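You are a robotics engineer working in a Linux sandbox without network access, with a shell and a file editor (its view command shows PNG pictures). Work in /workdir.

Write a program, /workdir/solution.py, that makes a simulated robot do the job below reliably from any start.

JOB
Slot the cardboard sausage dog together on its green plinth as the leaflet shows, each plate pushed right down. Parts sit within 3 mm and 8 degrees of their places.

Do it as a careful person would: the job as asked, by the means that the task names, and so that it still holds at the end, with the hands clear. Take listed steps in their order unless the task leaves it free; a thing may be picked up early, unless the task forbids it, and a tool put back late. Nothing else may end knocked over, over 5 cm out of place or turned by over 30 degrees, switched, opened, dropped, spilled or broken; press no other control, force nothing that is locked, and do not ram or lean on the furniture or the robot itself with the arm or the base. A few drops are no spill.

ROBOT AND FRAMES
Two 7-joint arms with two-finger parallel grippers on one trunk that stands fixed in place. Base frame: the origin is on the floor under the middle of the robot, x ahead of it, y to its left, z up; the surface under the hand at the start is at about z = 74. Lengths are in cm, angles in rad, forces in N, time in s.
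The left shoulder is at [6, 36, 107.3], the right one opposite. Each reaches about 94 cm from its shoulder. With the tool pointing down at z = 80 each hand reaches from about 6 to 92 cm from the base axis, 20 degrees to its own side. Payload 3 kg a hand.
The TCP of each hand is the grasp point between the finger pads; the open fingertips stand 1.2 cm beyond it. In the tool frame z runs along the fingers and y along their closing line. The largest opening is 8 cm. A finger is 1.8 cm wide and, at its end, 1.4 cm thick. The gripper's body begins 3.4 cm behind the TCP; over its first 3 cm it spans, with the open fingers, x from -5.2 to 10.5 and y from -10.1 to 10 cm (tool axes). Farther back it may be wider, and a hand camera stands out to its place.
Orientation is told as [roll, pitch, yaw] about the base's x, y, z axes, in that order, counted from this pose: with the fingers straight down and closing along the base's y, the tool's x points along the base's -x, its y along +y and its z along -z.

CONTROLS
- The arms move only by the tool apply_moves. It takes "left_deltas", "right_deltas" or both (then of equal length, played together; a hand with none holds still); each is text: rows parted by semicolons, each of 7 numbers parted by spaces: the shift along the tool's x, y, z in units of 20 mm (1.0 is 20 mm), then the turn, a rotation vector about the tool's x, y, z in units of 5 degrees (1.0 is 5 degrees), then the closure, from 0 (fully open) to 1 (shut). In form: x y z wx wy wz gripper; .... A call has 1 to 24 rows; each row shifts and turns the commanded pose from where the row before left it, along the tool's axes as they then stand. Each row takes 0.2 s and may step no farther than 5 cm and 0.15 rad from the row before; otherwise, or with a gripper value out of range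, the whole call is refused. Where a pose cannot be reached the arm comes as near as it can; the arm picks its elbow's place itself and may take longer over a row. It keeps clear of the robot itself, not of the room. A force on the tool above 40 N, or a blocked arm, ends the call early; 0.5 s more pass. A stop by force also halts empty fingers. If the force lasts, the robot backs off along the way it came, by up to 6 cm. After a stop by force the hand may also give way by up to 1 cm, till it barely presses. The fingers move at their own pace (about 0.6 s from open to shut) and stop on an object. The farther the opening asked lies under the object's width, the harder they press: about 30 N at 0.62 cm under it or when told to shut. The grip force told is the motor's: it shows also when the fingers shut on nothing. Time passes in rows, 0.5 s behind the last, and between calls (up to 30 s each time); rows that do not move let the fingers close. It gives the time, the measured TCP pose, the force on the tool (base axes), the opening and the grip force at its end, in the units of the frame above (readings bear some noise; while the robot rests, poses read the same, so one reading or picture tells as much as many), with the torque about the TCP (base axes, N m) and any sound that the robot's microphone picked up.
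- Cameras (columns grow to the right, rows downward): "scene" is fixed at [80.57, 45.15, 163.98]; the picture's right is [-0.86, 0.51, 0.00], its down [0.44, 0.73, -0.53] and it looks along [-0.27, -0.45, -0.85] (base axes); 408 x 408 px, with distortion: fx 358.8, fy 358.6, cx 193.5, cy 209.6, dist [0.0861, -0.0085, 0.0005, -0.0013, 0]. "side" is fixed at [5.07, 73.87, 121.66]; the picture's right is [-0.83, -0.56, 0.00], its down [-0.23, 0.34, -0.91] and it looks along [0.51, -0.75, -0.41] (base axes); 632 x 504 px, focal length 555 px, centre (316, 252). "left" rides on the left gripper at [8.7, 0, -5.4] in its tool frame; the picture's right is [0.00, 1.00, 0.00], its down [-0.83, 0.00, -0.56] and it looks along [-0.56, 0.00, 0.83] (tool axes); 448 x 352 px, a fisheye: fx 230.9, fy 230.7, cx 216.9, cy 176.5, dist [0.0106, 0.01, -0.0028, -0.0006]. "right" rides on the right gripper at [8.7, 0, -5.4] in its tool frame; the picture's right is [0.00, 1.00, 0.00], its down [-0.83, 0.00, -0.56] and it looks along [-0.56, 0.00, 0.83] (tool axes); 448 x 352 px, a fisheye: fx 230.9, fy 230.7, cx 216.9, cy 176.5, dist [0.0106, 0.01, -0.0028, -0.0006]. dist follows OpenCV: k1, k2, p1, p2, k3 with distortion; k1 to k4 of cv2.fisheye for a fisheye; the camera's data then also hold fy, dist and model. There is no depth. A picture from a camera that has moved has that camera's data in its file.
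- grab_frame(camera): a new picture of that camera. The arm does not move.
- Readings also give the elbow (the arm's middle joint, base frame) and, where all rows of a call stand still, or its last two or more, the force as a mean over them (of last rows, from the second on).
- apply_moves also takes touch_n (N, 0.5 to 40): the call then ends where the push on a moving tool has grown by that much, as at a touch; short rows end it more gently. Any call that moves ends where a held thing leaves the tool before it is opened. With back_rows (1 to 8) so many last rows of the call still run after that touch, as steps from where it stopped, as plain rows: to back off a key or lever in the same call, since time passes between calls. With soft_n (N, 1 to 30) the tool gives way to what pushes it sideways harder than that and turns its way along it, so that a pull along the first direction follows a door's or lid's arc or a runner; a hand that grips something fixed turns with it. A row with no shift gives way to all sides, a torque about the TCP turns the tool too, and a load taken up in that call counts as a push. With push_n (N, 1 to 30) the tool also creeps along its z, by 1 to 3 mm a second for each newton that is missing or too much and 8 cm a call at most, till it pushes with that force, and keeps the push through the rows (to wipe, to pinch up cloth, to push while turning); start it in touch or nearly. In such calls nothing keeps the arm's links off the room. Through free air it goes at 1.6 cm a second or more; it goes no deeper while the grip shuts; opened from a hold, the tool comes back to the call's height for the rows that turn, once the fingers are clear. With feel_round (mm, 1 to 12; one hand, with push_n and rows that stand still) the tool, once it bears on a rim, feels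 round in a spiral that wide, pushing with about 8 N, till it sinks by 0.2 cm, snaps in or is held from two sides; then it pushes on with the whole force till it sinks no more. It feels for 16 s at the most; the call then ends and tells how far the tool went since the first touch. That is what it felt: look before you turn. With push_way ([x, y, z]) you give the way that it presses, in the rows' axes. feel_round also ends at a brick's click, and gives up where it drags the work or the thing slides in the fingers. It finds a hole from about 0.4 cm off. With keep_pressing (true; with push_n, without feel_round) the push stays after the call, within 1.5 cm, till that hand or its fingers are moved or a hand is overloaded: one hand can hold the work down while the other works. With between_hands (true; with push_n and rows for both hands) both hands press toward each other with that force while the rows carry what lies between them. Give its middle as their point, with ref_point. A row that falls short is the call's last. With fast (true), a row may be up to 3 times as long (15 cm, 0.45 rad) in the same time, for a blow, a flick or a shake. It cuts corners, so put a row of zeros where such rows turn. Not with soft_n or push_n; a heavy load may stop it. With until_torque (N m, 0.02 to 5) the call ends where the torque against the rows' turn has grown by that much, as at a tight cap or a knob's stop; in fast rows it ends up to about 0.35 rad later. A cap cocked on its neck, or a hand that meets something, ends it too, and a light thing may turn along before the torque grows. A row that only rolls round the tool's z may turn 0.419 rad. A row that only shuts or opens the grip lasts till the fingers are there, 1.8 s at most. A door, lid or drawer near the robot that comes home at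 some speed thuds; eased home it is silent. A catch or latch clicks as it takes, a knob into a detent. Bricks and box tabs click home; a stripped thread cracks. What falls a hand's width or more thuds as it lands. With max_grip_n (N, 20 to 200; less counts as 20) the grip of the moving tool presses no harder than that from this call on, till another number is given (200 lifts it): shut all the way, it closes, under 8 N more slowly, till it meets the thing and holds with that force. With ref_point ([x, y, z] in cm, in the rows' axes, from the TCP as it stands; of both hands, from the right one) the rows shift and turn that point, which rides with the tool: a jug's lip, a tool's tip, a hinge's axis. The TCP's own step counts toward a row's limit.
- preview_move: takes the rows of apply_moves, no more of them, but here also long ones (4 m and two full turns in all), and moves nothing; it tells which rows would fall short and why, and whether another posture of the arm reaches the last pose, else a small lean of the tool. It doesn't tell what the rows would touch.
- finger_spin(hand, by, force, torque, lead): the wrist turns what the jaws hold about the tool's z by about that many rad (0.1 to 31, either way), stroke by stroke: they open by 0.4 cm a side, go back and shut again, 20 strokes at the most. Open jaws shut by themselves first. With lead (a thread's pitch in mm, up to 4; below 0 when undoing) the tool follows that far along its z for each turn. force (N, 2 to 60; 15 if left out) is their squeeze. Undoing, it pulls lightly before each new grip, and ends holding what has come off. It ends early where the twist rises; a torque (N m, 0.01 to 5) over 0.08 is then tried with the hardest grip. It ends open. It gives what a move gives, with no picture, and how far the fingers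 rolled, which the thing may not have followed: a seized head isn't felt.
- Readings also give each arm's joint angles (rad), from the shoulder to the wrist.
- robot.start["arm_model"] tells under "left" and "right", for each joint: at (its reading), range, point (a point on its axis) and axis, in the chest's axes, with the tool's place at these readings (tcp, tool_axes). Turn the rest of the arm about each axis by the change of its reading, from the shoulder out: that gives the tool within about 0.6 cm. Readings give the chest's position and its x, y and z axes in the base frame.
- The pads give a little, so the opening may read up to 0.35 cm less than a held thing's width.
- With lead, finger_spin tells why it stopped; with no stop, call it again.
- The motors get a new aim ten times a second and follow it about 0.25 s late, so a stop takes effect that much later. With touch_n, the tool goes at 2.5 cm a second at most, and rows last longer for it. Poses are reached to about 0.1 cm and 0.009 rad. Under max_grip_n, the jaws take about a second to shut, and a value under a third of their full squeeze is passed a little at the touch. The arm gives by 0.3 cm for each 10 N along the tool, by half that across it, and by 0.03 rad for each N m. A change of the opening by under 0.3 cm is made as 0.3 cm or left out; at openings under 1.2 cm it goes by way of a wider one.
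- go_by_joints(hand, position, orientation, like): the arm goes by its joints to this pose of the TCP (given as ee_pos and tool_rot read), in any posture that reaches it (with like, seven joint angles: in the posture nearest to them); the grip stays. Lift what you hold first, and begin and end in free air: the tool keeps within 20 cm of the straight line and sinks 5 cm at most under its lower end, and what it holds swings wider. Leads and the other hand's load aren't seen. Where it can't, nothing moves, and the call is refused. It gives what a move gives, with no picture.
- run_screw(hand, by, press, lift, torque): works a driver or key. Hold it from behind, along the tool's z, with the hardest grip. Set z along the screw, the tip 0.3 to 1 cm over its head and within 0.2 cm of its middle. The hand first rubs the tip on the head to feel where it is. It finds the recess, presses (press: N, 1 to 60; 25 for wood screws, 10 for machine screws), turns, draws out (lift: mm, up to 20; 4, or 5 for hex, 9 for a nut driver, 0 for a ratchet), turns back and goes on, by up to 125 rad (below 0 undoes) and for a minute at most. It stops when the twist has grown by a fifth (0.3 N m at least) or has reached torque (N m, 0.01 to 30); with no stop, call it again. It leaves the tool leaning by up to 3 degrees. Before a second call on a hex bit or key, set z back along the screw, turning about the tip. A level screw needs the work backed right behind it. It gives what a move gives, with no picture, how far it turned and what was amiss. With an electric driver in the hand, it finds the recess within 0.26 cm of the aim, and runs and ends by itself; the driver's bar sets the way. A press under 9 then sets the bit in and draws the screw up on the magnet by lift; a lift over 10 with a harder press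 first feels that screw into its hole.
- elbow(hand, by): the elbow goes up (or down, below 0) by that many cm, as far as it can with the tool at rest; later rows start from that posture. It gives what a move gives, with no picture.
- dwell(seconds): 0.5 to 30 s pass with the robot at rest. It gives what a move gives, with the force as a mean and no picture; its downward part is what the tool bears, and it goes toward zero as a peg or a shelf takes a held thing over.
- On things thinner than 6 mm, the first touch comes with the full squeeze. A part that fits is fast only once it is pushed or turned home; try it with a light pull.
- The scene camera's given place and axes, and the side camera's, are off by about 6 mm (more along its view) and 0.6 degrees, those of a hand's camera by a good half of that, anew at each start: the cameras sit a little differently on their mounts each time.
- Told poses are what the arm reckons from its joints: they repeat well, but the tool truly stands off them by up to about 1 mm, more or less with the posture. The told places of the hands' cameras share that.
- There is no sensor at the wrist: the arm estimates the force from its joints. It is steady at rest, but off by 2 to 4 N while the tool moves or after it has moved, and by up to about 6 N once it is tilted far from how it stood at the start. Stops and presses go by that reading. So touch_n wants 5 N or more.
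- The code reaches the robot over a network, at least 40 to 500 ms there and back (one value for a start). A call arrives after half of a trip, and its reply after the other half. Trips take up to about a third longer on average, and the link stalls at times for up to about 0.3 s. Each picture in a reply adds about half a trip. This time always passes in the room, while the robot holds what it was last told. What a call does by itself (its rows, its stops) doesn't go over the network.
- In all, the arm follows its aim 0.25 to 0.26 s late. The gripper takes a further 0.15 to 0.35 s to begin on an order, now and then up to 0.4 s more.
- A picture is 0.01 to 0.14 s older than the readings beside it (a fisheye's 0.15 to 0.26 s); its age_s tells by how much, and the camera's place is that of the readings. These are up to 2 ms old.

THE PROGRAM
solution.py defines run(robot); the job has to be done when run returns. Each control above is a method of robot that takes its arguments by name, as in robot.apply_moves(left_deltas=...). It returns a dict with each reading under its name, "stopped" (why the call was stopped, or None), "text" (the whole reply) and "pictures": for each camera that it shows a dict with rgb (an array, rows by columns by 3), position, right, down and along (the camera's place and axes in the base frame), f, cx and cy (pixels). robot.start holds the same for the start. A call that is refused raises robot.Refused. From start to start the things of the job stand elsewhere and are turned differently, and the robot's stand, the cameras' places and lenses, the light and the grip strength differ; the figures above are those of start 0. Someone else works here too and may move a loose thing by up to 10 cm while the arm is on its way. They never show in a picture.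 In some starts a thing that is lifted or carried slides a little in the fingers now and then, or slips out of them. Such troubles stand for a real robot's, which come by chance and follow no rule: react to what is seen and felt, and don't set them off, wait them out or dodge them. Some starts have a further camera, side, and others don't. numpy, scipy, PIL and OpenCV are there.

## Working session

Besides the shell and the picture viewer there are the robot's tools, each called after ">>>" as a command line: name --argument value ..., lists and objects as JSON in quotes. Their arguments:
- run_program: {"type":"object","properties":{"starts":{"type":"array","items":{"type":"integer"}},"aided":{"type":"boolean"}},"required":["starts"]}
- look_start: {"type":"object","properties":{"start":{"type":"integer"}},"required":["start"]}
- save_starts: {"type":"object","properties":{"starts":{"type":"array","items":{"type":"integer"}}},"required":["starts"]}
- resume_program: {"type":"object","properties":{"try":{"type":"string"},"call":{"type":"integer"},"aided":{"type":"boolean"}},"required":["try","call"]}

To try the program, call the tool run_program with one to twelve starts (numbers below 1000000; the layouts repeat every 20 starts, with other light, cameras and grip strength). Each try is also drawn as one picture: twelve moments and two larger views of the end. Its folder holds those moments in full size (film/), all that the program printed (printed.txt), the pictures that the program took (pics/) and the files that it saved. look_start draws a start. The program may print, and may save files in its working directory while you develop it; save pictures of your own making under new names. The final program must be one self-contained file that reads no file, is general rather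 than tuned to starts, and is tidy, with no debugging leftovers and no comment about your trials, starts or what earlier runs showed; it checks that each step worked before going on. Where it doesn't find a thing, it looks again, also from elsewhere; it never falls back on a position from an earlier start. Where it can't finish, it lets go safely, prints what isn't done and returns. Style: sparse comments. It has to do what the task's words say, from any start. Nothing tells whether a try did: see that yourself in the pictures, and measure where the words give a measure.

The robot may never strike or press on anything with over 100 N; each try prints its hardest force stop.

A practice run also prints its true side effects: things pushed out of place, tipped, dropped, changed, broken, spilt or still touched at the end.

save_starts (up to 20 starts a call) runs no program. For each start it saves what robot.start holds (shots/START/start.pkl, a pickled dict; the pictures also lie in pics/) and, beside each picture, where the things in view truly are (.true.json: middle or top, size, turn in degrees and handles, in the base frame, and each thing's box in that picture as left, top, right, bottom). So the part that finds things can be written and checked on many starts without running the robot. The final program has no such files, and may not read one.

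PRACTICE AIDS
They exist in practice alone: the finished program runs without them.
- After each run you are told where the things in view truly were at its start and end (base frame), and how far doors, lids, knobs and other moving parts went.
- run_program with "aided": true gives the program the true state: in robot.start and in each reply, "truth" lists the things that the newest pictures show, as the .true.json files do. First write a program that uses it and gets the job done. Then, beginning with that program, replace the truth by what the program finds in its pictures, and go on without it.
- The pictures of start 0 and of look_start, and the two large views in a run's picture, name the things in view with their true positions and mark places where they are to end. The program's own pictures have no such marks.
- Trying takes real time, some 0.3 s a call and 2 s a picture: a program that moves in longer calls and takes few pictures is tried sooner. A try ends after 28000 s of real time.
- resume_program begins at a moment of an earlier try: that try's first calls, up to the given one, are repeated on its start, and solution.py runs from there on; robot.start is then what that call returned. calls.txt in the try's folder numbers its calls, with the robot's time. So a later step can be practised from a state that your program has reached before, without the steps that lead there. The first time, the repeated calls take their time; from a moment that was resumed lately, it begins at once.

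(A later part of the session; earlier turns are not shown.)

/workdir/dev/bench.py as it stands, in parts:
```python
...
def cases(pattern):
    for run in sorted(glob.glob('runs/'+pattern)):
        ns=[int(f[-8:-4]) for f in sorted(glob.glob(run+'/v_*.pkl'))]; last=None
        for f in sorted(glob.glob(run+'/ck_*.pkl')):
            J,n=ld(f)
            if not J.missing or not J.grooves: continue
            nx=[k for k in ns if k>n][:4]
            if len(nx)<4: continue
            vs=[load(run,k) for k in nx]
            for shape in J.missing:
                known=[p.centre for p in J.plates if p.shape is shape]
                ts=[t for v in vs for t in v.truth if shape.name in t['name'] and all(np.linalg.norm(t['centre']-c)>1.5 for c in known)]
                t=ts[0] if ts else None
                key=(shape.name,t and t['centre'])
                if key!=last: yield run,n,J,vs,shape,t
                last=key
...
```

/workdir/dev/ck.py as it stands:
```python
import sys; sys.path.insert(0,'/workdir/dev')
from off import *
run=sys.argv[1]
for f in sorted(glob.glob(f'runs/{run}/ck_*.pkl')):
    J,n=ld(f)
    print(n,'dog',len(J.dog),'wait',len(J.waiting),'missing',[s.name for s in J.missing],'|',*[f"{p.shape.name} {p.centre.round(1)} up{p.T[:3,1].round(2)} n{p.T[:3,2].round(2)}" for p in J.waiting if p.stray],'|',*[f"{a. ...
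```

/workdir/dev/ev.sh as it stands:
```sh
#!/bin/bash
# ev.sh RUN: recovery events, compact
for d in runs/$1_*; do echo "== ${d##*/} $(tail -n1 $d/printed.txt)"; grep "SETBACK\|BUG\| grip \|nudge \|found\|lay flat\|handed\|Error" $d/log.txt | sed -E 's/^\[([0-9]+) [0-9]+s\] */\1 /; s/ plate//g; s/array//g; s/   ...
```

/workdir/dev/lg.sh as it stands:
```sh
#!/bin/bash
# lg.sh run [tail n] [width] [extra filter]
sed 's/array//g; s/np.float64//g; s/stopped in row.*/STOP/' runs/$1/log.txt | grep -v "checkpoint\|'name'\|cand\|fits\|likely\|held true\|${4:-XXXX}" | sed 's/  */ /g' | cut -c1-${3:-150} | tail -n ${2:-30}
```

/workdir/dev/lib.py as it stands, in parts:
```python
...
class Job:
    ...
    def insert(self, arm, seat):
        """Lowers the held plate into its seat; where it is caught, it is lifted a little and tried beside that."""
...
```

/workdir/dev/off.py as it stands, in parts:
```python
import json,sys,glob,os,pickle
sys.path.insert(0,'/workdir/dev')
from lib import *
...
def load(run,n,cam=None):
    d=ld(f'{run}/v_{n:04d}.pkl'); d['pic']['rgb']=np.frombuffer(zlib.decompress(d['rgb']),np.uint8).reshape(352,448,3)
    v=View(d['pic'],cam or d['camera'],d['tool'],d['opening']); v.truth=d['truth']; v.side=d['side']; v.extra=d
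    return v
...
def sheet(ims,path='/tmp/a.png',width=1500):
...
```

```bash
cd /workdir; dev/ev.sh 026 | cut -c1-520
```

```text
== 026_start101 DONE 16 614 1063 drops 5

 DROP red rib 173 found red rib [60.7 -15.7 79.1 ] u1. n-0.0 r:faces 
 DROP red rib 216 found red rib [51.6 6.7 77.6] u1. n0. l:faces 
 DROP red rib 258 found red rib [54.2 6.0 77.7] u1. n-0.0 l:faces 
 DROP collar 409 found collar [60.1 38.8 76.1] u-0.0 n-1. l:sides handed 
 DROP head 490 found head [64.0 17.2 85.7] u1. n-0.0 
== 026_start102 Enough('stuck') 1 374 761 drops 1

 DROP leg 89 found leg [60.4 1.4 76.2] u-0.0 n1. l:edges flat 123 found leg [51.2 -4.4 74.8 ] u0.0 n1. 129 NUDGE 145 found leg [51.2 -5.6 74.8] u0.0 n1. r:edges 161 SETBACK the fingers missed the leg [53.8 -2.2 74.8 ] 175 SETBACK the leg is not where it lay [51.1 -5.7 74.7] 185 found leg [51.2 -5.8 74.8] u0.0 n1. r:edges flat 218 found leg [51.1 -4.5 74.8] u0. n-1. r:edges 232 SETBACK the fingers missed the leg [55.1 -6.6 74.8] 242 found leg [50.6 -5.4 74.8] u-0.0 n1. 248 NUDGE 264 found leg [50.5 -5.6 74.8] u0.0 n
== 026_start103 Enough('stuck') 15 810 1589 drops 5

 DROP collar 285 found collar [59.3 37.7 76.2] u-0.0 n1. l:sides handed 
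 DROP head 368 found head [72.3 32.7 75.8] u-0.3 n-0.9 l:edges flat 399 found head [47.4 22.8 74.9] u0. n1. l:sides handed 
 DROP nose 505 found nose [48.4 42.2 77.4] u1. n0. l:faces 
 DROP ear 595 found ear [57.1 -7.0 77.7] u1. n0. 602 NUDGE 618 found ear [53.5 -5.5 74.7] u-0. n-1. r:edges flat 651 found ear [43.8 22.7 74.7] u0.0 n-1. l:sides handed 
 DROP ear 705 found ear [57.3 29.5 76.2] u0. n-1. l:edges 719 SETBACK the fingers missed the ear [58.6 26.5 76.2] 729 found ear [58.0 28.4 75.7] u0.1 n0.9 735 NUDGE 751 found ear [57.9 27.6 75.5] u0.0 n0.9 757 NUDGE 773 found ear [57.9 27.5 74.8] u0. n-1. 779 NUDGE 795 found ear [59.8 27.2 74.8 ] u-0.0 n-1. 800 SETBACK no ear is to be had None 805 SETBACK no ear is to be had None 810 SETBACK no ear is to be had None 
== 026_start104 Enough('stuck') 11 382 729 drops 2

 DROP yellow rib 232 found yellow rib [50.0 -28.1 76.0] u0.2 n0.2 236 SETBACK the yellow rib is not where it lay [49.9 -27.8 75.5] 246 found yellow rib [49.8 -28.9 76.2] u-0.0 n1. r:sides handed 
 DROP head 367 found head [64.0 18.5 75.7] u0.3 n0.9 372 SETBACK no head is to be had None 377 SETBACK no head is to be had None 382 SETBACK no head is to be had None 
== 026_start107 Enough('stuck') 9 296 539 drops 1

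 DROP blue rib 260 found blue rib [48.1 -0.6 77.1] u0.0 n-0.0 r:faces flat 291 found blue rib [40.3 25.2 74.8] u-0.0 n-1. 293 SETBACK the left arm was stopped: left hand out of reach, approached as far as the arm can None 294 SETBACK the left arm was stopped: left hand out of reach, approached as far as the arm can None 295 SETBACK the left arm was stopped: left hand out of reach, approached as far as the arm can None 296 SETBACK the left arm was stopped: left hand out of reach, approached as far as the arm can Non
== 026_start108 Enough('stuck') 1 1024 2072 drops 4

 DROP leg 57 found leg [65.7 13.0 75.6] u0.1 n-0.9 l:edges flat 88 found leg [68.8 14.2 74.8] u0.0 n-1. l:edges flat 117 found leg [68.8 14.3 74.8] u0.0 n-1. l:edges flat 149 found leg [68.7 14.3 74.8] u0.0 n1. l:edges flat 179 found leg [68.6 14.4 74.8] u0.0 n-1. l:edges flat 210 found leg [68.8 14.4 74.8] u0.0 n1. l:edges flat 227 SETBACK the leg slipped out of the fingers [68.4 14.5 81.4] 237 found leg [68.4 14.5 74.8] u0.0 n-1. l:edges flat 269 found leg [68.8 14.4 74.8 ] u0.0 n1. l:edges flat 298 found leg [68
 DROP leg 443 found leg [64.7 5.5 76.2] u0.0 n-1. l:edges flat 476 found leg [68.5 14.3 74.8] u0.0 n-1. l:edges flat 508 found leg [56.6 -11.0 76.5] u0.0 n-1. l:edges flat 542 found leg [68.7 14.4 74.8] u0.0 n-1. r:sides handed l:edges flat 605 found leg [68.7 14.3 74.8] u0.0 n-1. l:edges flat 638 found leg [68.7 14.3 74.8] u0.0 n-1. 
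 DROP leg 661 found leg [66.1 4.3 76.2] u0.0 n-1. l:edges flat 690 found leg [68.8 14.4 74.8] u0.0 n1. l:sides handed l:edges flat 755 found leg [68.5 14.3 74.8] u0.0 n1. l:edges flat 787 found leg [68.5 14.2 74.9 ] u0. n-1. l:edges flat 817 found leg [68.7 14.3 74.8] u0.0 n-1. l:edges flat 847 found leg [68.6 14.5 74.8] u0.0 n-1. 
 DROP leg 866 found leg [66.2 9.5 76.3] u-0.2 n0.9 l:edges flat 899 found leg [56.7 -11.1 76.4] u0.0 n-1. l:sides handed r:sides handed 959 SETBACK the left arm was stopped: stopped in row 13 (left hand): the force on the tool passed its limit at 998 SETBACK the leg is not where it stood [65.8 -2.9 75.9] 1008 found leg [65.6 -8.8 76.3] u-0.0 n1. r:edges 1024 SETBACK the leg slipped out of the fingers [65.9 -8.8 78.2] 
== 026_start109 Enough('stuck') 11 571 983 drops 5

 DROP collar 328 found collar [67.2 49.3 76.1] u-0.0 n1. l:sides handed 
 DROP head 413 found head [71.8 40.6 77.6] u1. n0.0 l:faces 
 DROP head 461 found head [52.3 15.9 77.8] u1. n-0. l:faces 
 DROP head 505 found head [54.0 17.2 79.0] u1. n-0.0 l:faces 
 DROP head 550 found head [63.9 24.1 78.6] u1. n-0.0 556 SETBACK no head is to be had None 561 SETBACK no head is to be had None 566 SETBACK no head is to be had None 571 SETBACK no head is to be had None 
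== 026_start110 Enough('stuck') 5 287 552 drops 3

 DROP body 110 found body [52.6 3.2 79.8] u1. n0. l:faces 
 DROP body 154 found body [52.6 3.1 79.7] u1. n0. l:faces 
 DROP red rib 267 found red rib [71.3 -3.1 76.3] u0.0 n1. 272 SETBACK no red rib is to be had None 277 SETBACK no red rib is to be had None 282 SETBACK no red rib is to be had None 287 SETBACK no red rib is to be had None 
== 026_start111 Enough('stuck') 1 177 282 drops 1

 DROP leg 88 found leg [71.4 -6.1 74.7] u-0.0 n1. r:edges 103 SETBACK the fingers missed the leg [69.5 -10.1 74.9] r:edges 129 SETBACK the fingers missed the leg [69.6 -10.1 74.9] r:edges 154 SETBACK the fingers missed the leg [69.5 -10.1 74.9 ] r:edges 177 SETBACK the fingers missed the leg [69.5 -10.0 75. ] 
== 026_start113 Enough('stuck') 10 438 804 drops 3

 DROP leg 56 found leg [81.9 38.1 75.6] u-0.1 n-0.9 l:edges flat 87 found leg [61.8 -2.3 74.9] u0.0 n1. r:sides handed 
 DROP blue rib 297 found blue rib [53.6 -17.3 76.2] u-0.0 n-1. r:sides handed 
 DROP collar 418 found collar [65.7 20.1 77.9 ] u1. n-0.0 423 SETBACK no collar is to be had None 428 SETBACK no collar is to be had None 433 SETBACK no collar is to be had None 438 SETBACK no collar is to be had None 
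```

```bash
cd /workdir && show(){ dev/lg.sh $1 5000 ${4:-170} | awk -F'[][ ]' -v a=$2 -v b=$3 '$2>=a && $2<=b' | grep -v "true-est\|present"; }; echo 111; show 026_start111 88 104; echo 102; show 026_start102 92 162; echo 107; show 026_start107 266 293; echo 108; show 026_start108 76 100; show 026_start108 545 580;  python3 dev/ck.py 026_start107 | tail -n 2 | cut -c1-250; python3 dev/ck.py 026_start111 | tail -n 1 | cut -c1-250
```

```text
111
[88 142s] found leg plate [71.45 -6.15 74.74] [ 0.42 0.91 -0.02] [ 0.04 -0. 1. ]
[93 157s] rescue right leg plate 0.73 [71.5 -6.18 74.82] [ 0.44 0.9 -0.03] [0.06 0. 1. ]
[94 157s] grip right leg plate edges [72.09 -4.98 75.69] [ 0. 0. -1.] 0.86 6.71
[100 164s] down -1.5 None
[103 169s] SETBACK the fingers missed the leg plate [ 69.58 -10.13 74.93]
102
[94 176s] rescue left leg plate 0.83 [60.44 1.44 76.19] [-0.08 1. -0.01] [-0.01 0.01 1. ]
[95 176s] grip left leg plate edges [60.34 1.43 77.22] [ 0. 0. -1.] -1.49 7.0
[102 187s] down 0.01 None
[103 188s] shut 6.3
[106 195s] lay flat [51.22 -4.47 0. ] [ 0. 0. -1.] 1.05 0.9
[123 231s] found leg plate [51.27 -4.43 74.8 ] [-0.5 -0.87 0.01] [-0. 0.01 1. ]
[127 244s] rescue right leg plate 0.81 [51.26 -4.4 74.86] [-0.5 -0.86 0.02] [-0.01 0.04 1. ]
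[129 247s] nudge right leg plate [51.26 -4.4 74.86] [-2.5 -4.33 0. ] [54.99 1.23 76.21] [-0.39 0. -0.92] -0.0
[134 261s] nudged True -0.04 [0.11 0.21 0.22] STOP
[145 281s] found leg plate [51.23 -5.66 74.82] [-0.6 -0.8 0.03] [0.02 0.02 1. ]
[149 295s] rescue right leg plate 0.78 [51.17 -5.7 74.87] [-0.6 -0.8 0.02] [0.01 0.01 1. ]
[150 295s] grip right leg plate edges [53.07 -3.53 76.09] [-0.27 -0.21 -0.94] 0.66 7.59
[158 307s] down 0.07 None
[161 312s] SETBACK the fingers missed the leg plate [53.83 -2.2 74.8 ]
107
[266 471s] grip right blue rib faces [48.27 -0.7 78.49] [ 0. 0. -1.] -0.27 2.02
[270 481s] down -0.06 None
[271 482s] shut 0.35
[274 490s] lay flat [40.88 25.05 0. ] [ 0.49 -0.28 -0.83] 1.05 4.05
[291 524s] found blue rib [40.39 25.28 74.83] [ 0.48 0.87 -0.04] [-0.02 -0.04 -1. ]
[293 536s] SETBACK the left arm was stopped: left hand out of reach, approached as far as the arm can None
108
[88 165s] found leg plate [68.82 14.23 74.83] [0.01 1. 0.01] [-0.01 0.01 -1. ]
[92 180s] rescue left leg plate 0.83 [68.83 14.2 74.86] [0.01 1. 0.02] [-0.01 0.02 -1. ]
[93 180s] grip left leg plate edges [68.93 14.2 75.85] [ 0. 0. -1.] 4.7 7.01
[97 187s] down 0.05 None
[98 189s] shut 5.52
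[547 1083s] rescue right leg plate 0.91 [ 56.7 -11.06 76.35] [-1. 0. 0.05] [-0.05 0.01 -1. ]
[548 1083s] grip right leg plate sides [ 56.7 -10.96 77.33] [ 0. 0. -1.] 3.14 7.0
[555 1096s] down 0.19 None
[556 1098s] shut 5.54
[565 1122s] handed 0.39 5.54 [-1.9 -3.3 -1. ] [ 0. -0.6 -1.6]
[572 1140s] touch 0.04
[579 1150s] rescue left leg plate 0.88 [68.76 14.39 74.89] [-0. 1. 0.02] [-0.01 0.02 -1. ]
[580 1150s] grip left leg plate edges [68.86 14.4 75.91] [ 0. 0. -1.] -1.57 7.0
295 dog 9 wait 7 missing [] | blue rib [40.4 25.3 74.8] up[ 0.48  0.87 -0.04] n[-0.02 -0.04 -1.  ] | left [39.4 22.7 86.1] o0.0 None left hand out of reach, approached as far as the arm can
296 dog 9 wait 7 missing [] | blue rib [40.4 25.3 74.8] up[ 0.48  0.87 -0.04] n[-0.02 -0.04 -1.  ] | left [39.4 22.8 86.1] o0.0 None left hand out of reach, approached as far as the arm can
177 dog 1 wait 15 missing [] | leg plate [71.5 -6.2 74.9] up[ 0.44  0.9  -0.03] n[ 0.07 -0.    1.  ] |
```

```bash
cd /workdir && cat > dev/pic.py <<'E'
import sys; sys.path.insert(0,'/workdir/dev')
from off import *
ims=[]
for a in sys.argv[1:]:
    run,n=a.split(':'); run='runs/'+run
    ns=[int(f[-8:-4]) for f in sorted(glob.glob(run+'/v_*.pkl'))]; n=min(ns,key=lambda k:abs(k-int(n)))
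    im=np.clip(load(run,n).rgb*1.25,0,255).astype(np.uint8).copy(); cv2.putText(im,f'{run[-3:]}:{n}',(5,20),0,0.6,(255,255,255),2); ims.append(im)
sheet(ims,width=1400)
E
python3 dev/pic.py 026_start111:93 026_start102:126 026_start108:93 026_start104:370 026_start109:554 026_start113:421 026_start110:270 026_start103:600 026_start103:710
```

```text
(no output)
```

View /tmp/a.png

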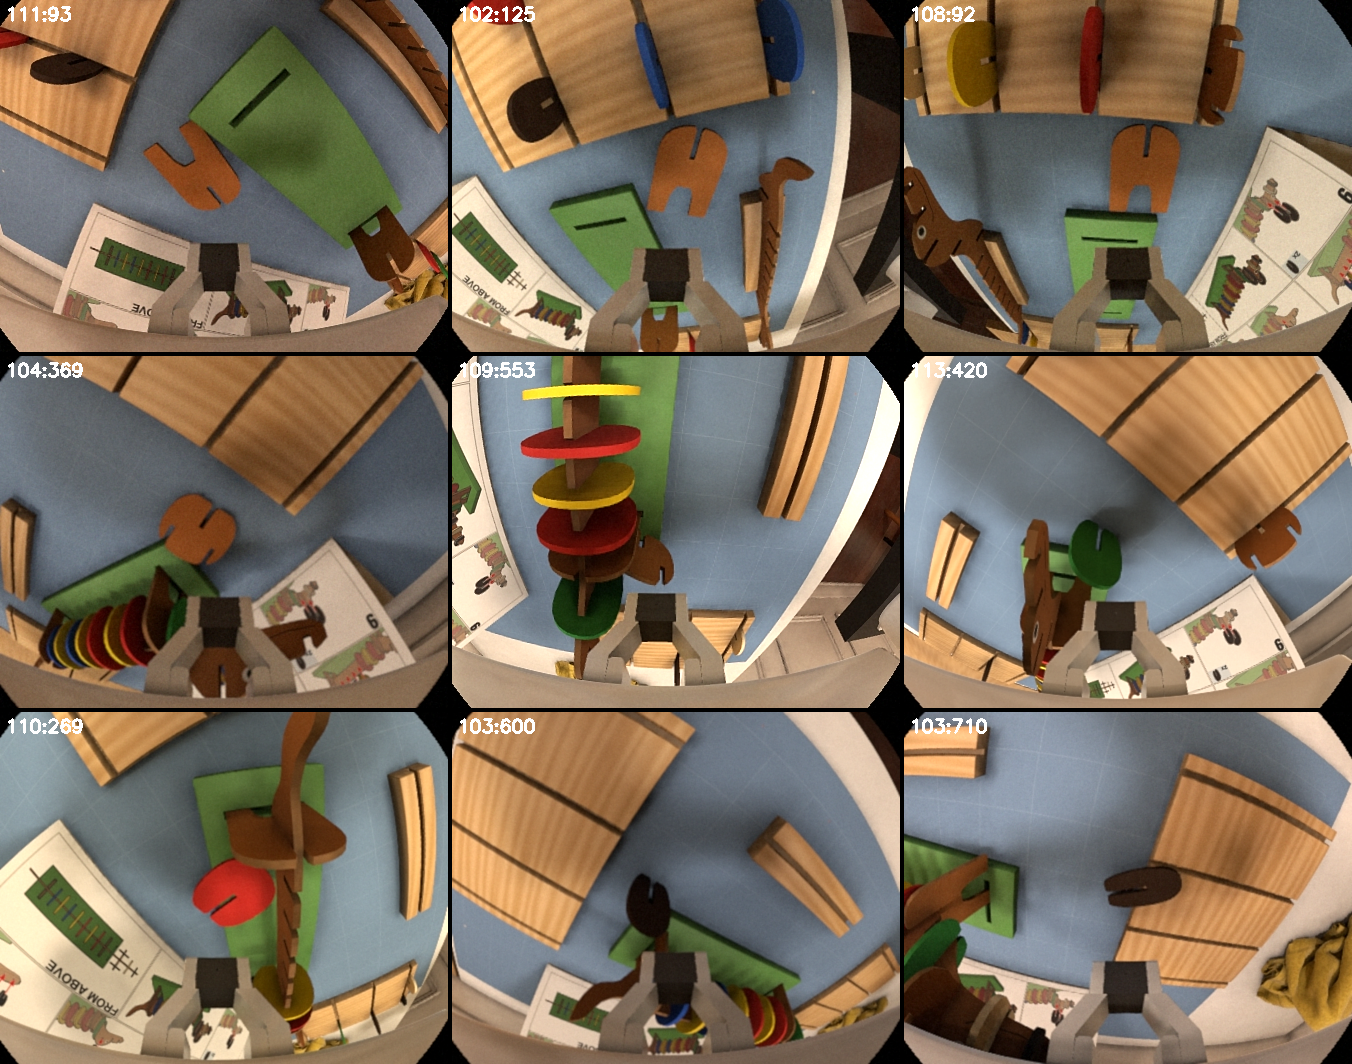

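```bash
cd /workdir; wc -l src/*.py dev/harness.py; cat src/a_shapes.py src/d_arm.py
```

```text
  284 src/a_shapes.py
  192 src/b_vision.py
  215 src/c_find.py
  135 src/d_arm.py
  882 src/e_job.py
   92 dev/harness.py
 1800 total
"""Slots the cardboard sausage dog together on its plinth. Lengths in cm, angles in rad."""
from contextlib import suppress
from itertools import combinations, product

import cv2
import numpy as np
from scipy.ndimage import gaussian_filter1d
from scipy.optimize import least_squares
from scipy.spatial import cKDTree
from scipy.spatial.transform import Rotation

UP = np.array([0.0, 0.0, 1.0])
THICK = 0.4
SLOT = 0.46
TIP = 1.25


class Trouble(Exception):
    """A step that did not work, and the place that needs another look."""

    def __init__(self, message, place=None):
        super().__init__(message)
        self.place = place


# ---------------------------------------------------------------- poses

def pose(p=(0, 0, 0), turn=(0, 0, 0)):
    T = np.eye(4)
    T[:3, :3] = Rotation.from_rotvec(turn).as_matrix()
    T[:3, 3] = p
    return T


def inv(T):
    return np.linalg.inv(T)


def carry(T, P):
    return np.asarray(P, float) @ T[:3, :3].T + T[:3, 3]


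def turn_of(T):
    return Rotation.from_matrix(T[:3, :3]).as_rotvec()


def yaw_of(T):
    return np.arctan2(T[1, 0], T[0, 0])


def heading(tool):
    """A tool's turn about the vertical, however far it leans."""
    _, _, z, w = Rotation.from_matrix(tool[:3, :3] * (-1, 1, -1)).as_quat()
    return 2 * np.arctan2(z, w)


def raised(T, dz):
    return pose(dz * UP) @ T


def flat(p, yaw):
    return pose(p, yaw * UP)


def upright(p, yaw):
    """A standing plate: x along its width, y up, z through it, origin in the middle of its foot."""
    return flat(p, yaw) @ pose(turn=(np.pi / 2, 0, 0))


def tool_down(p, yaw):
    return flat(p, yaw) @ np.diag([-1.0, 1.0, -1.0, 1.0])


def levelled(T):
    return upright(T[:3, 3], yaw_of(T))


def shifted(T, d):
    return pose(d) @ T


def about(p, turn):
    return pose(p, turn) @ pose(-np.asarray(p, float))


def turn_onto(a, b):
    """The shortest turn that brings the direction a onto b."""
    axis = np.cross(a, b)
    size = np.linalg.norm(axis) + 1e-9
    return axis / size * np.arctan2(size, a @ b)


def turned(T, yaw):
    return about(T[:3, 3], yaw * UP) @ T


def grid(xs, ys, z=0.0):
    return np.array([(x, y, z) for x in xs for y in ys], float)


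def wrap(a):
    return (a + np.pi) % (2 * np.pi) - np.pi


# ---------------------------------------------------------------- the kit

# log(R/G), log(B/G) and log brightness against the blue mat, and their spreads
COLOURS = {
    'plinth': ((-0.15, -0.67, -0.2), (0.13, 0.22, 0.7)),
    'wood': ((0.37, -0.47, 0.2), (0.13, 0.22, 0.6)),
    'brown': ((0.66, -0.8, -0.7), (0.14, 0.25, 0.55)),
    'red': ((1.35, -0.42, -0.85), (0.3, 0.25, 0.6)),
    'yellow': ((0.4, -1.75, -0.45), (0.16, 0.5, 0.6)),
    'blue': ((-0.25, 0.38, -0.7), (0.16, 0.15, 0.5)),
    'green': ((-0.42, -0.85, -0.9), (0.18, 0.28, 0.55)),
    'dark': ((0.45, -0.42, -1.4), (0.13, 0.2, 0.42)),
    'black': ((0.26, -0.25, -1.65), (0.11, 0.18, 0.45)),
    'cream': ((0.31, -0.45, -0.2), (0.09, 0.14, 0.5)),
}


class Plate:
    """A plate's shape: a clockwise outline and slots given as (x, y of the end, y of the mouth)."""
    RES = 0.02

    def __init__(self, name, colour, outline, slots):
        self.name, self.colour, self.slots = name, colour, slots
        self.outline = outline = np.array(outline, float)
        self.low = outline.min(0) - 0.1
        self.height = outline[:, 1].max()
        size = ((outline.max(0) + 0.1 - self.low) / self.RES).astype(int)
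        self.mask = np.zeros(size[::-1], np.uint8)
        cv2.fillPoly(self.mask, [self.cell(outline)], 1)
        for x, end, mouth in slots:
            far = mouth + 3 * np.sign(mouth - end)
            a, b = self.cell([(x - SLOT / 2, end), (x + SLOT / 2, far)]).tolist()
            cv2.rectangle(self.mask, a, b, 0, -1)
        ring = np.vstack([outline, outline[:1]])
        arc = np.r_[0, np.cumsum(np.linalg.norm(np.diff(ring, axis=0), axis=1))]
        at = np.arange(0, arc[-1], 0.15)
        self.rim = np.c_[np.interp(at, arc, ring[:, 0]), np.interp(at, arc, ring[:, 1])]
        along = np.roll(self.rim, -1, 0) - np.roll(self.rim, 1, 0)
        self.rim_normal = np.c_[-along[:, 1], along[:, 0]] / np.linalg.norm(along, axis=1)[:, None]
        self.plain = np.ones(len(at), bool)
        points, normals = [], []
        for x, end, mouth in slots:
            way = np.sign(mouth - end)
            self.plain &= (abs(self.rim[:, 0] - x) > 0.42) | ((self.rim[:, 1] - end) * way < 0)
            for y in np.arange(0.25, abs(mouth - end) - 0.4, 0.15):
                points += [(x + side * SLOT / 2, end + way * y) for side in (1, -1)]
                normals += [(-1, 0), (1, 0)]
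            points += [(x - 0.04, end), (x + 0.04, end)]
            normals += [(0, way)] * 2
        self.points = np.vstack([self.rim[self.plain], points])
        self.normals = np.vstack([self.rim_normal[self.plain], normals])
        face = grid(*(np.arange(a, b, 0.2) for a, b in zip(outline.min(0), outline.max(0))))
        self.face = face[self.covers(face[:, :2])]
        self.hull = self.ring(0)[::3]
        self.centre = np.r_[(outline.min(0) + outline.max(0)) / 2, 0]

    def ring(self, margin):
        return np.pad(self.rim + margin * self.rim_normal, ((0, 0), (0, 1)))

    def cell(self, P):
        return np.round((np.asarray(P) - self.low) / self.RES).astype(np.int32)

    def covers(self, P):
        c = np.clip(self.cell(P), 0, np.array(self.mask.shape[::-1]) - 1)
        return self.mask[c[..., 1], c[..., 0]] > 0

    def hides(self, P, eye):
        """Which points lie behind the plate, seen from eye; all in the plate's frame."""
        d = eye - P
        span = np.linalg.norm(d, axis=1)
        dz = np.where(abs(d[:, 2]) < 1e-6, 1e-6, d[:, 2])
        a, b = (-0.45 * THICK - P[:, 2]) / dz, (0.45 * THICK - P[:, 2]) / dz
        near, far = np.maximum(np.minimum(a, b), 0.1 / span), np.minimum(np.maximum(a, b), 1)
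        t = np.clip(near[:, None] + (far - near)[:, None] * np.linspace(0, 1, 12), 0, 1)
        return (far > near) & self.covers(P[:, None, :2] + t[..., None] * d[:, None, :2]).any(1)

    def edges(self, eye):
        """Points, tangents and outward directions of the silhouette seen from eye."""
        rim_seen = np.sum(self.normals * (eye[:2] - self.points), 1) > 0
        out = []
        for side in (1, -1):
            k = rim_seen != (side * eye[2] > THICK / 2)
            if self.colour == 'cream' and abs(eye[2]) > 3:  # only its shaded face stands out from the wood
                k = np.full(len(k), side * eye[2] > 0)
            P, N, one = self.points[k], self.normals[k], np.ones(k.sum())
            out.append((np.c_[P, side * THICK / 2 * one], np.c_[-N[:, 1], N[:, 0], 0 * one], np.c_[N, side * one]))
        facing = np.sum(self.rim_normal * (eye[:2] - self.rim), 1) > 0
        k = (facing != np.roll(facing, 1)) & self.plain
        one = np.ones(k.sum())
        for z in (-0.09, -0.03, 0.03, 0.09):
            out.append((np.c_[self.rim[k], z * one], np.outer(one, UP), np.c_[self.rim_normal[k], 0 * one]))
        return [np.vstack(x) for x in zip(*out)]


class Board:
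    """A block with grooves (x, half length, half width): x along its length, z up, origin in the middle of its top."""

    def __init__(self, name, colour, size, grooves):
        self.name, self.colour, self.size = name, colour, np.array(size)
        rows = []
        for cx, hx, hy, step, out in ((0, *self.size[:2] / 2, 0.4, 1), *((*g, 0.15, -1) for g in grooves)):
            for s in (1, -1):
                xs, ys = (np.arange(0.3 - h, h - 0.29, step) if h > 1 else (-0.1, -0.03, 0.03, 0.1) for h in (hx, hy))
                rows += [(cx + x, s * hy, 0, 1, 0, 0, 0, s * out, 0, out) for x in xs]
                if out > 0 or 2 * hx < size[0]:
                    rows += [(cx + s * hx, y, 0, 0, 1, 0, s * out, 0, 0, out) for y in ys]
        self.rows = np.array(rows, float)
        self.hull = grid(*(np.linspace(-a / 2, a / 2, int(a) + 2) for a in size[:2]))

    def hides(self, P, eye):
        return np.zeros(len(P), bool)

    def edges(self, eye):
        r = self.rows
        r = r[(r[:, 9] < 0) | (np.sum(r[:, 6:9] * (eye - r[:, :3]), 1) < -0.3)]
        return r[:, :3], r[:, 3:6], r[:, 6:9]


def oval(name, colour, width, height, depth, slots=()):
    a = np.linspace(2 * np.pi, 0, 180, endpoint=False)
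    x, y = (np.sign(c) * abs(c) ** 0.8 for c in (np.cos(a), np.sin(a)))
    return Plate(name, colour, np.c_[width / 2 * x, height / 2 * (1 + y)], [(0, depth, 0), *slots])


def mirrored(half):
    return [(-x, y) for x, y in half] + half[::-1]


PLINTH = Board('plinth', 'plinth', (24.83, 8.88, 1.4), [(9.6, 0.285, 2.85), (-9.6, 0.285, 2.85)])
HOLDER = Board('holder', 'wood', (17.1, 3.9, 1.75), [(0, 8.55, 0.29)])
LEG = Plate('leg plate', 'brown', mirrored([
    (0.62, 3.0), (0.88, 2.4), (1.07, 1.5), (1.1, 0), (2.8, 0), (2.8, 5.8), (2.75, 6.65), (2.52, 7.5),
    (1.98, 8.18), (1.28, 8.6), (0.48, 8.78)]), [(0, 5.8, 8.8)])
BODY = Plate('body plate', 'brown', [
    (-21.73, 6.18), (-21.53, 6.68), (-21.07, 6.9), (-20.46, 7.02), (-19.14, 7.18), (-18.32, 7.31),
    (-17.66, 7.62), (-17.3, 8.15), (-16.45, 8.8), (-15.54, 9.13), (-14.88, 9.17), (-14.14, 9.0), (-13.25, 8.41),
    (-12.67, 7.58), (-12.02, 6.49), (-11.14, 5.38), (-10.4, 4.85), (-9.56, 4.34), (-8.36, 4.18), (9.35, 4.18),
    (10.85, 4.04), (11.85, 3.89), (12.67, 4.2), (13.47, 4.83), (14.22, 6.17), (14.9, 7.06), (15.38, 7.4),
    (15.4, 6.61), (14.99, 5.0), (14.4, 3.79), (13.56, 3.19), (12.41, 2.57), (11.75, 1.53), (10.88, 0.39),
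    (10.16, 0), (-10.46, 0), (-11.34, 0.55), (-12.14, 1.34), (-13.12, 2.66), (-14.12, 3.67), (-15.13, 4.24),
    (-17.16, 4.62), (-19.17, 4.82), (-20.69, 5.0), (-21.35, 5.45)],
    [(-20.43, 6.12, 7.0), (-18.03, 6.02, 7.35), (-14.81, 6.54, 9.15), (-12.0, 3.93, 6.1), (-9.6, 2.0, 0),
     (9.6, 2.0, 0), *((2.4 * k, 2.2, 4.2) for k in range(-3, 4))])
RED = oval('red rib', 'red', 5.8, 6.4, 3.25)
YELLOW = oval('yellow rib', 'yellow', 5.4, 5.8, 2.95)
BLUE = oval('blue rib', 'blue', 5.0, 5.4, 2.75)
COLLAR = oval('collar', 'green', 4.4, 6.8, 3.37)
HEAD = oval('head plate', 'brown', 6.2, 5.4, 2.17, [(-2, 3.2, 4.8), (2, 3.2, 4.8)])
MUZZLE = oval('muzzle plate', 'cream', 4.2, 4.0, 1.95)
NOSE = oval('nose plate', 'black', 3.0, 3.0, 1.25)
EAR = oval('ear plate', 'dark', 3.6, 6.4, 3.45)
KIT = {LEG: 2, BODY: 1, RED: 2, YELLOW: 3, BLUE: 2, COLLAR: 1, HEAD: 1, NOSE: 1, EAR: 2, MUZZLE: 1}


class Part:
    """A thing at a pose; below the height sunk it is hidden in a groove, and a stray plate may lie anyhow."""

    def __init__(self, shape, T, sunk=0.0, stray=False):
        self.shape, self.T, self.sunk, self.stray = shape, T, sunk, stray
        self.held = None

    @property
    def p(self):
        return self.T[:3, 3]

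    @property
    def centre(self):
        return carry(self.T, self.shape.centre)

    @property
    def hull(self):
        return carry(self.T, self.shape.hull)

    @property
    def normal(self):
        return self.T[:3, 2] * (1 if self.T[2, 2] > 0 else -1)

    def laid(self):
        """The plate's pose once it has turned level about its centre."""
        return about(self.centre, turn_onto(self.normal, UP)) @ self.T


# ---------------------------------------------------------------- moving

def clearance(tool, opening, points, beyond=TIP - 0.25):
    """How far the hand stays from the points; what lies level with the fingertips may be touched."""
    q, w = carry(inv(tool), points), opening / 2
    q = q[q[:, 2] < beyond]
    q[:, 1] = abs(q[:, 1])
    boxes = (((-0.9, w, -4), (0.9, w + 1.5, TIP)), ((-1.1, w, -4), (1.1, w + 2.4, -0.4)),
             ((-3.3, -1, -12), (3.3, 10.2, -3.4)), ((0, -1, -12), (10.5, 2.5, -3.4)),
             ((-5.5, -1, -25), (5.5, 5.5, -9)))
    return min(np.maximum(low - q, q - high).max(1).min(initial=9) for low, high in boxes)


class Arm:
    REACH = 69.5

    def __init__(self, robot, side):
        self.robot, self.side = robot, side
        self.sign = 1 if side == 'left' else -1
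        self.read(robot.start)
        self.camera = Camera(robot.start['pictures'][side], self.T)
        self.aim = self.T
        self.closure = float(np.clip(1 - self.opening / 8, 0, 1))
        self.shoulder = np.array(robot.start['arm_model'][side]['point'][0]) + robot.start['chest position']
        self.load = None

    def read(self, reply):
        self.T = tool_down(reply[self.side + '_ee_pos'], 0)
        self.T[:3, :3] = Rotation.from_euler('xyz', reply[self.side + '_tool_rot']).as_matrix() @ self.T[:3, :3]
        self.opening = reply[self.side + '_gripper_width']
        self.stop = reply.get('stopped') or next((key for key in reply if 'out of reach' in key), None)
        self.force = np.array(reply[self.side + '_contact_force'])  # DBG

    @property
    def p(self):
        return self.T[:3, 3]

    def stretch(self, T):
        """How far the wrist would be from the shoulder; the arm is straight at 72."""
        d = carry(inv(T), self.shoulder) + 20.7 * UP
        return np.hypot(d[2], np.hypot(d[0], d[1]) - 8.8)

    def within_reach(self, T, stretch=67):
        """The pose, drawn in towards the shoulder as far as need be."""
        way = (self.shoulder - T[:3, 3]) * (1, 1, 0)
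        while self.stretch(T) > stretch:
            T = shifted(T, way / np.linalg.norm(way))
        return T

    def twist(self, T):
        """How far the wrist would be turned from the middle of its range."""
        return wrap(heading(T) + self.sign * 1.1)

    def steps(self, goals, stride):
        """Poses from the present aim through the goals; the wrist turns the way that its joint allows."""
        T, out = self.aim, []
        for goal in goals:
            a, b = self.twist(T), self.twist(goal)
            lean = turn_of(inv(T) @ pose(turn=(a - b) * UP) @ goal)
            shift = goal[:3, 3] - T[:3, 3]
            n = int(max(np.linalg.norm(shift) / stride, (abs(b - a) + np.linalg.norm(lean)) / 0.14)) + 1
            for k in np.arange(1, n + 1) / n:
                X = pose(turn=k * (b - a) * UP) @ T @ pose(turn=k * lean)
                X[:3, 3] = T[:3, 3] + k * shift
                out.append(X)
            T = goal
        return out

    def rows(self, path):
        steps = (inv(a) @ b for a, b in zip([self.aim, *path], path))
        rows = ((*d[:3, 3] / 2, *np.degrees(turn_of(d)) / 5, self.closure) for d in steps)
        return {self.side + '_deltas': '; '.join(' '.join(f'{v:.5f}' for v in row) for row in rows)}

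    def can_reach(self, *goals):
        if any(self.stretch(T) > self.REACH + 2 or abs(self.twist(T)) > 2.65 for T in goals):
            return False
        path = self.steps(goals, 6)
        reply = self.robot.preview_move(**self.rows(path[::-(len(path) // 24 + 1)][::-1]))
        note('   preview', reply['text'][:130]) if 'short' in reply['text'] else 0  # DBG
        return not any('fall short' in key for key in reply)

    def move(self, *goals, stride=4.0, rest=0, **options):
        """Goes through the goals; tells whether it got there without a stop."""
        path = self.steps(goals, stride)
        path += [path[-1] if path else self.aim] * rest
        for i in range(0, len(path), 24):
            self.read(self.robot.apply_moves(**self.rows(path[i:i + 24]), **options))
            self.aim = path[i:i + 24][-1]
            if self.stop:
                self.aim = self.T
            if self.load and (self.opening < 0.2 or 'left the tool' in str(self.stop)):
                part, self.load = self.load, None
                raise Trouble(f'the {part.shape.name} slipped out of the fingers', self.p)
            if self.stop:
                return False
        return True

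    def go(self, *goals, **options):
        if not self.move(*goals, **options):
            raise Trouble(f'the {self.side} arm was stopped: {self.stop}')

    def settle(self, goal, point=(0, 0, 0)):
        """Brings a point of the tool to where the goal has it, against the play in the joints."""
        for _ in range(4):
            error = carry(goal, point) - carry(self.T, point)
            twist = turn_of(inv(self.T) @ goal)
            if np.linalg.norm(error[:2]) < 0.045 and abs(error[2]) < 0.12 and np.linalg.norm(twist) < 0.008:
                break
            twist *= 0.6 * (np.linalg.norm(twist) > 0.006)
            self.go(shifted(self.aim @ about(point, twist), 0.6 * error))
        self.aim = goal
        self.settled = (_, error, turn_of(inv(self.T) @ goal))  # DBG

    def set_opening(self, width, **options):
        self.closure = 1 - width / 8
        if width:
            self.load = None
        self.move(rest=2, **options)

    def shut_on(self, part, low, high, **options):
        """Shuts the fingers; they have to stop at an opening between low and high."""
        before = self.opening
        self.set_opening(0, **options)
        if not low < self.opening < high:
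            self.set_opening(before)
            self.go(raised(self.aim, 3))
            raise Trouble(f'the fingers missed the {part.shape.name}', part.p)

    def look(self):
        picture = self.robot.grab_frame(camera=self.side)['pictures'][self.side]
        if self.load:
            self.load.T = self.T @ self.load.held
        return View(picture, self.camera, self.T, self.opening)
```

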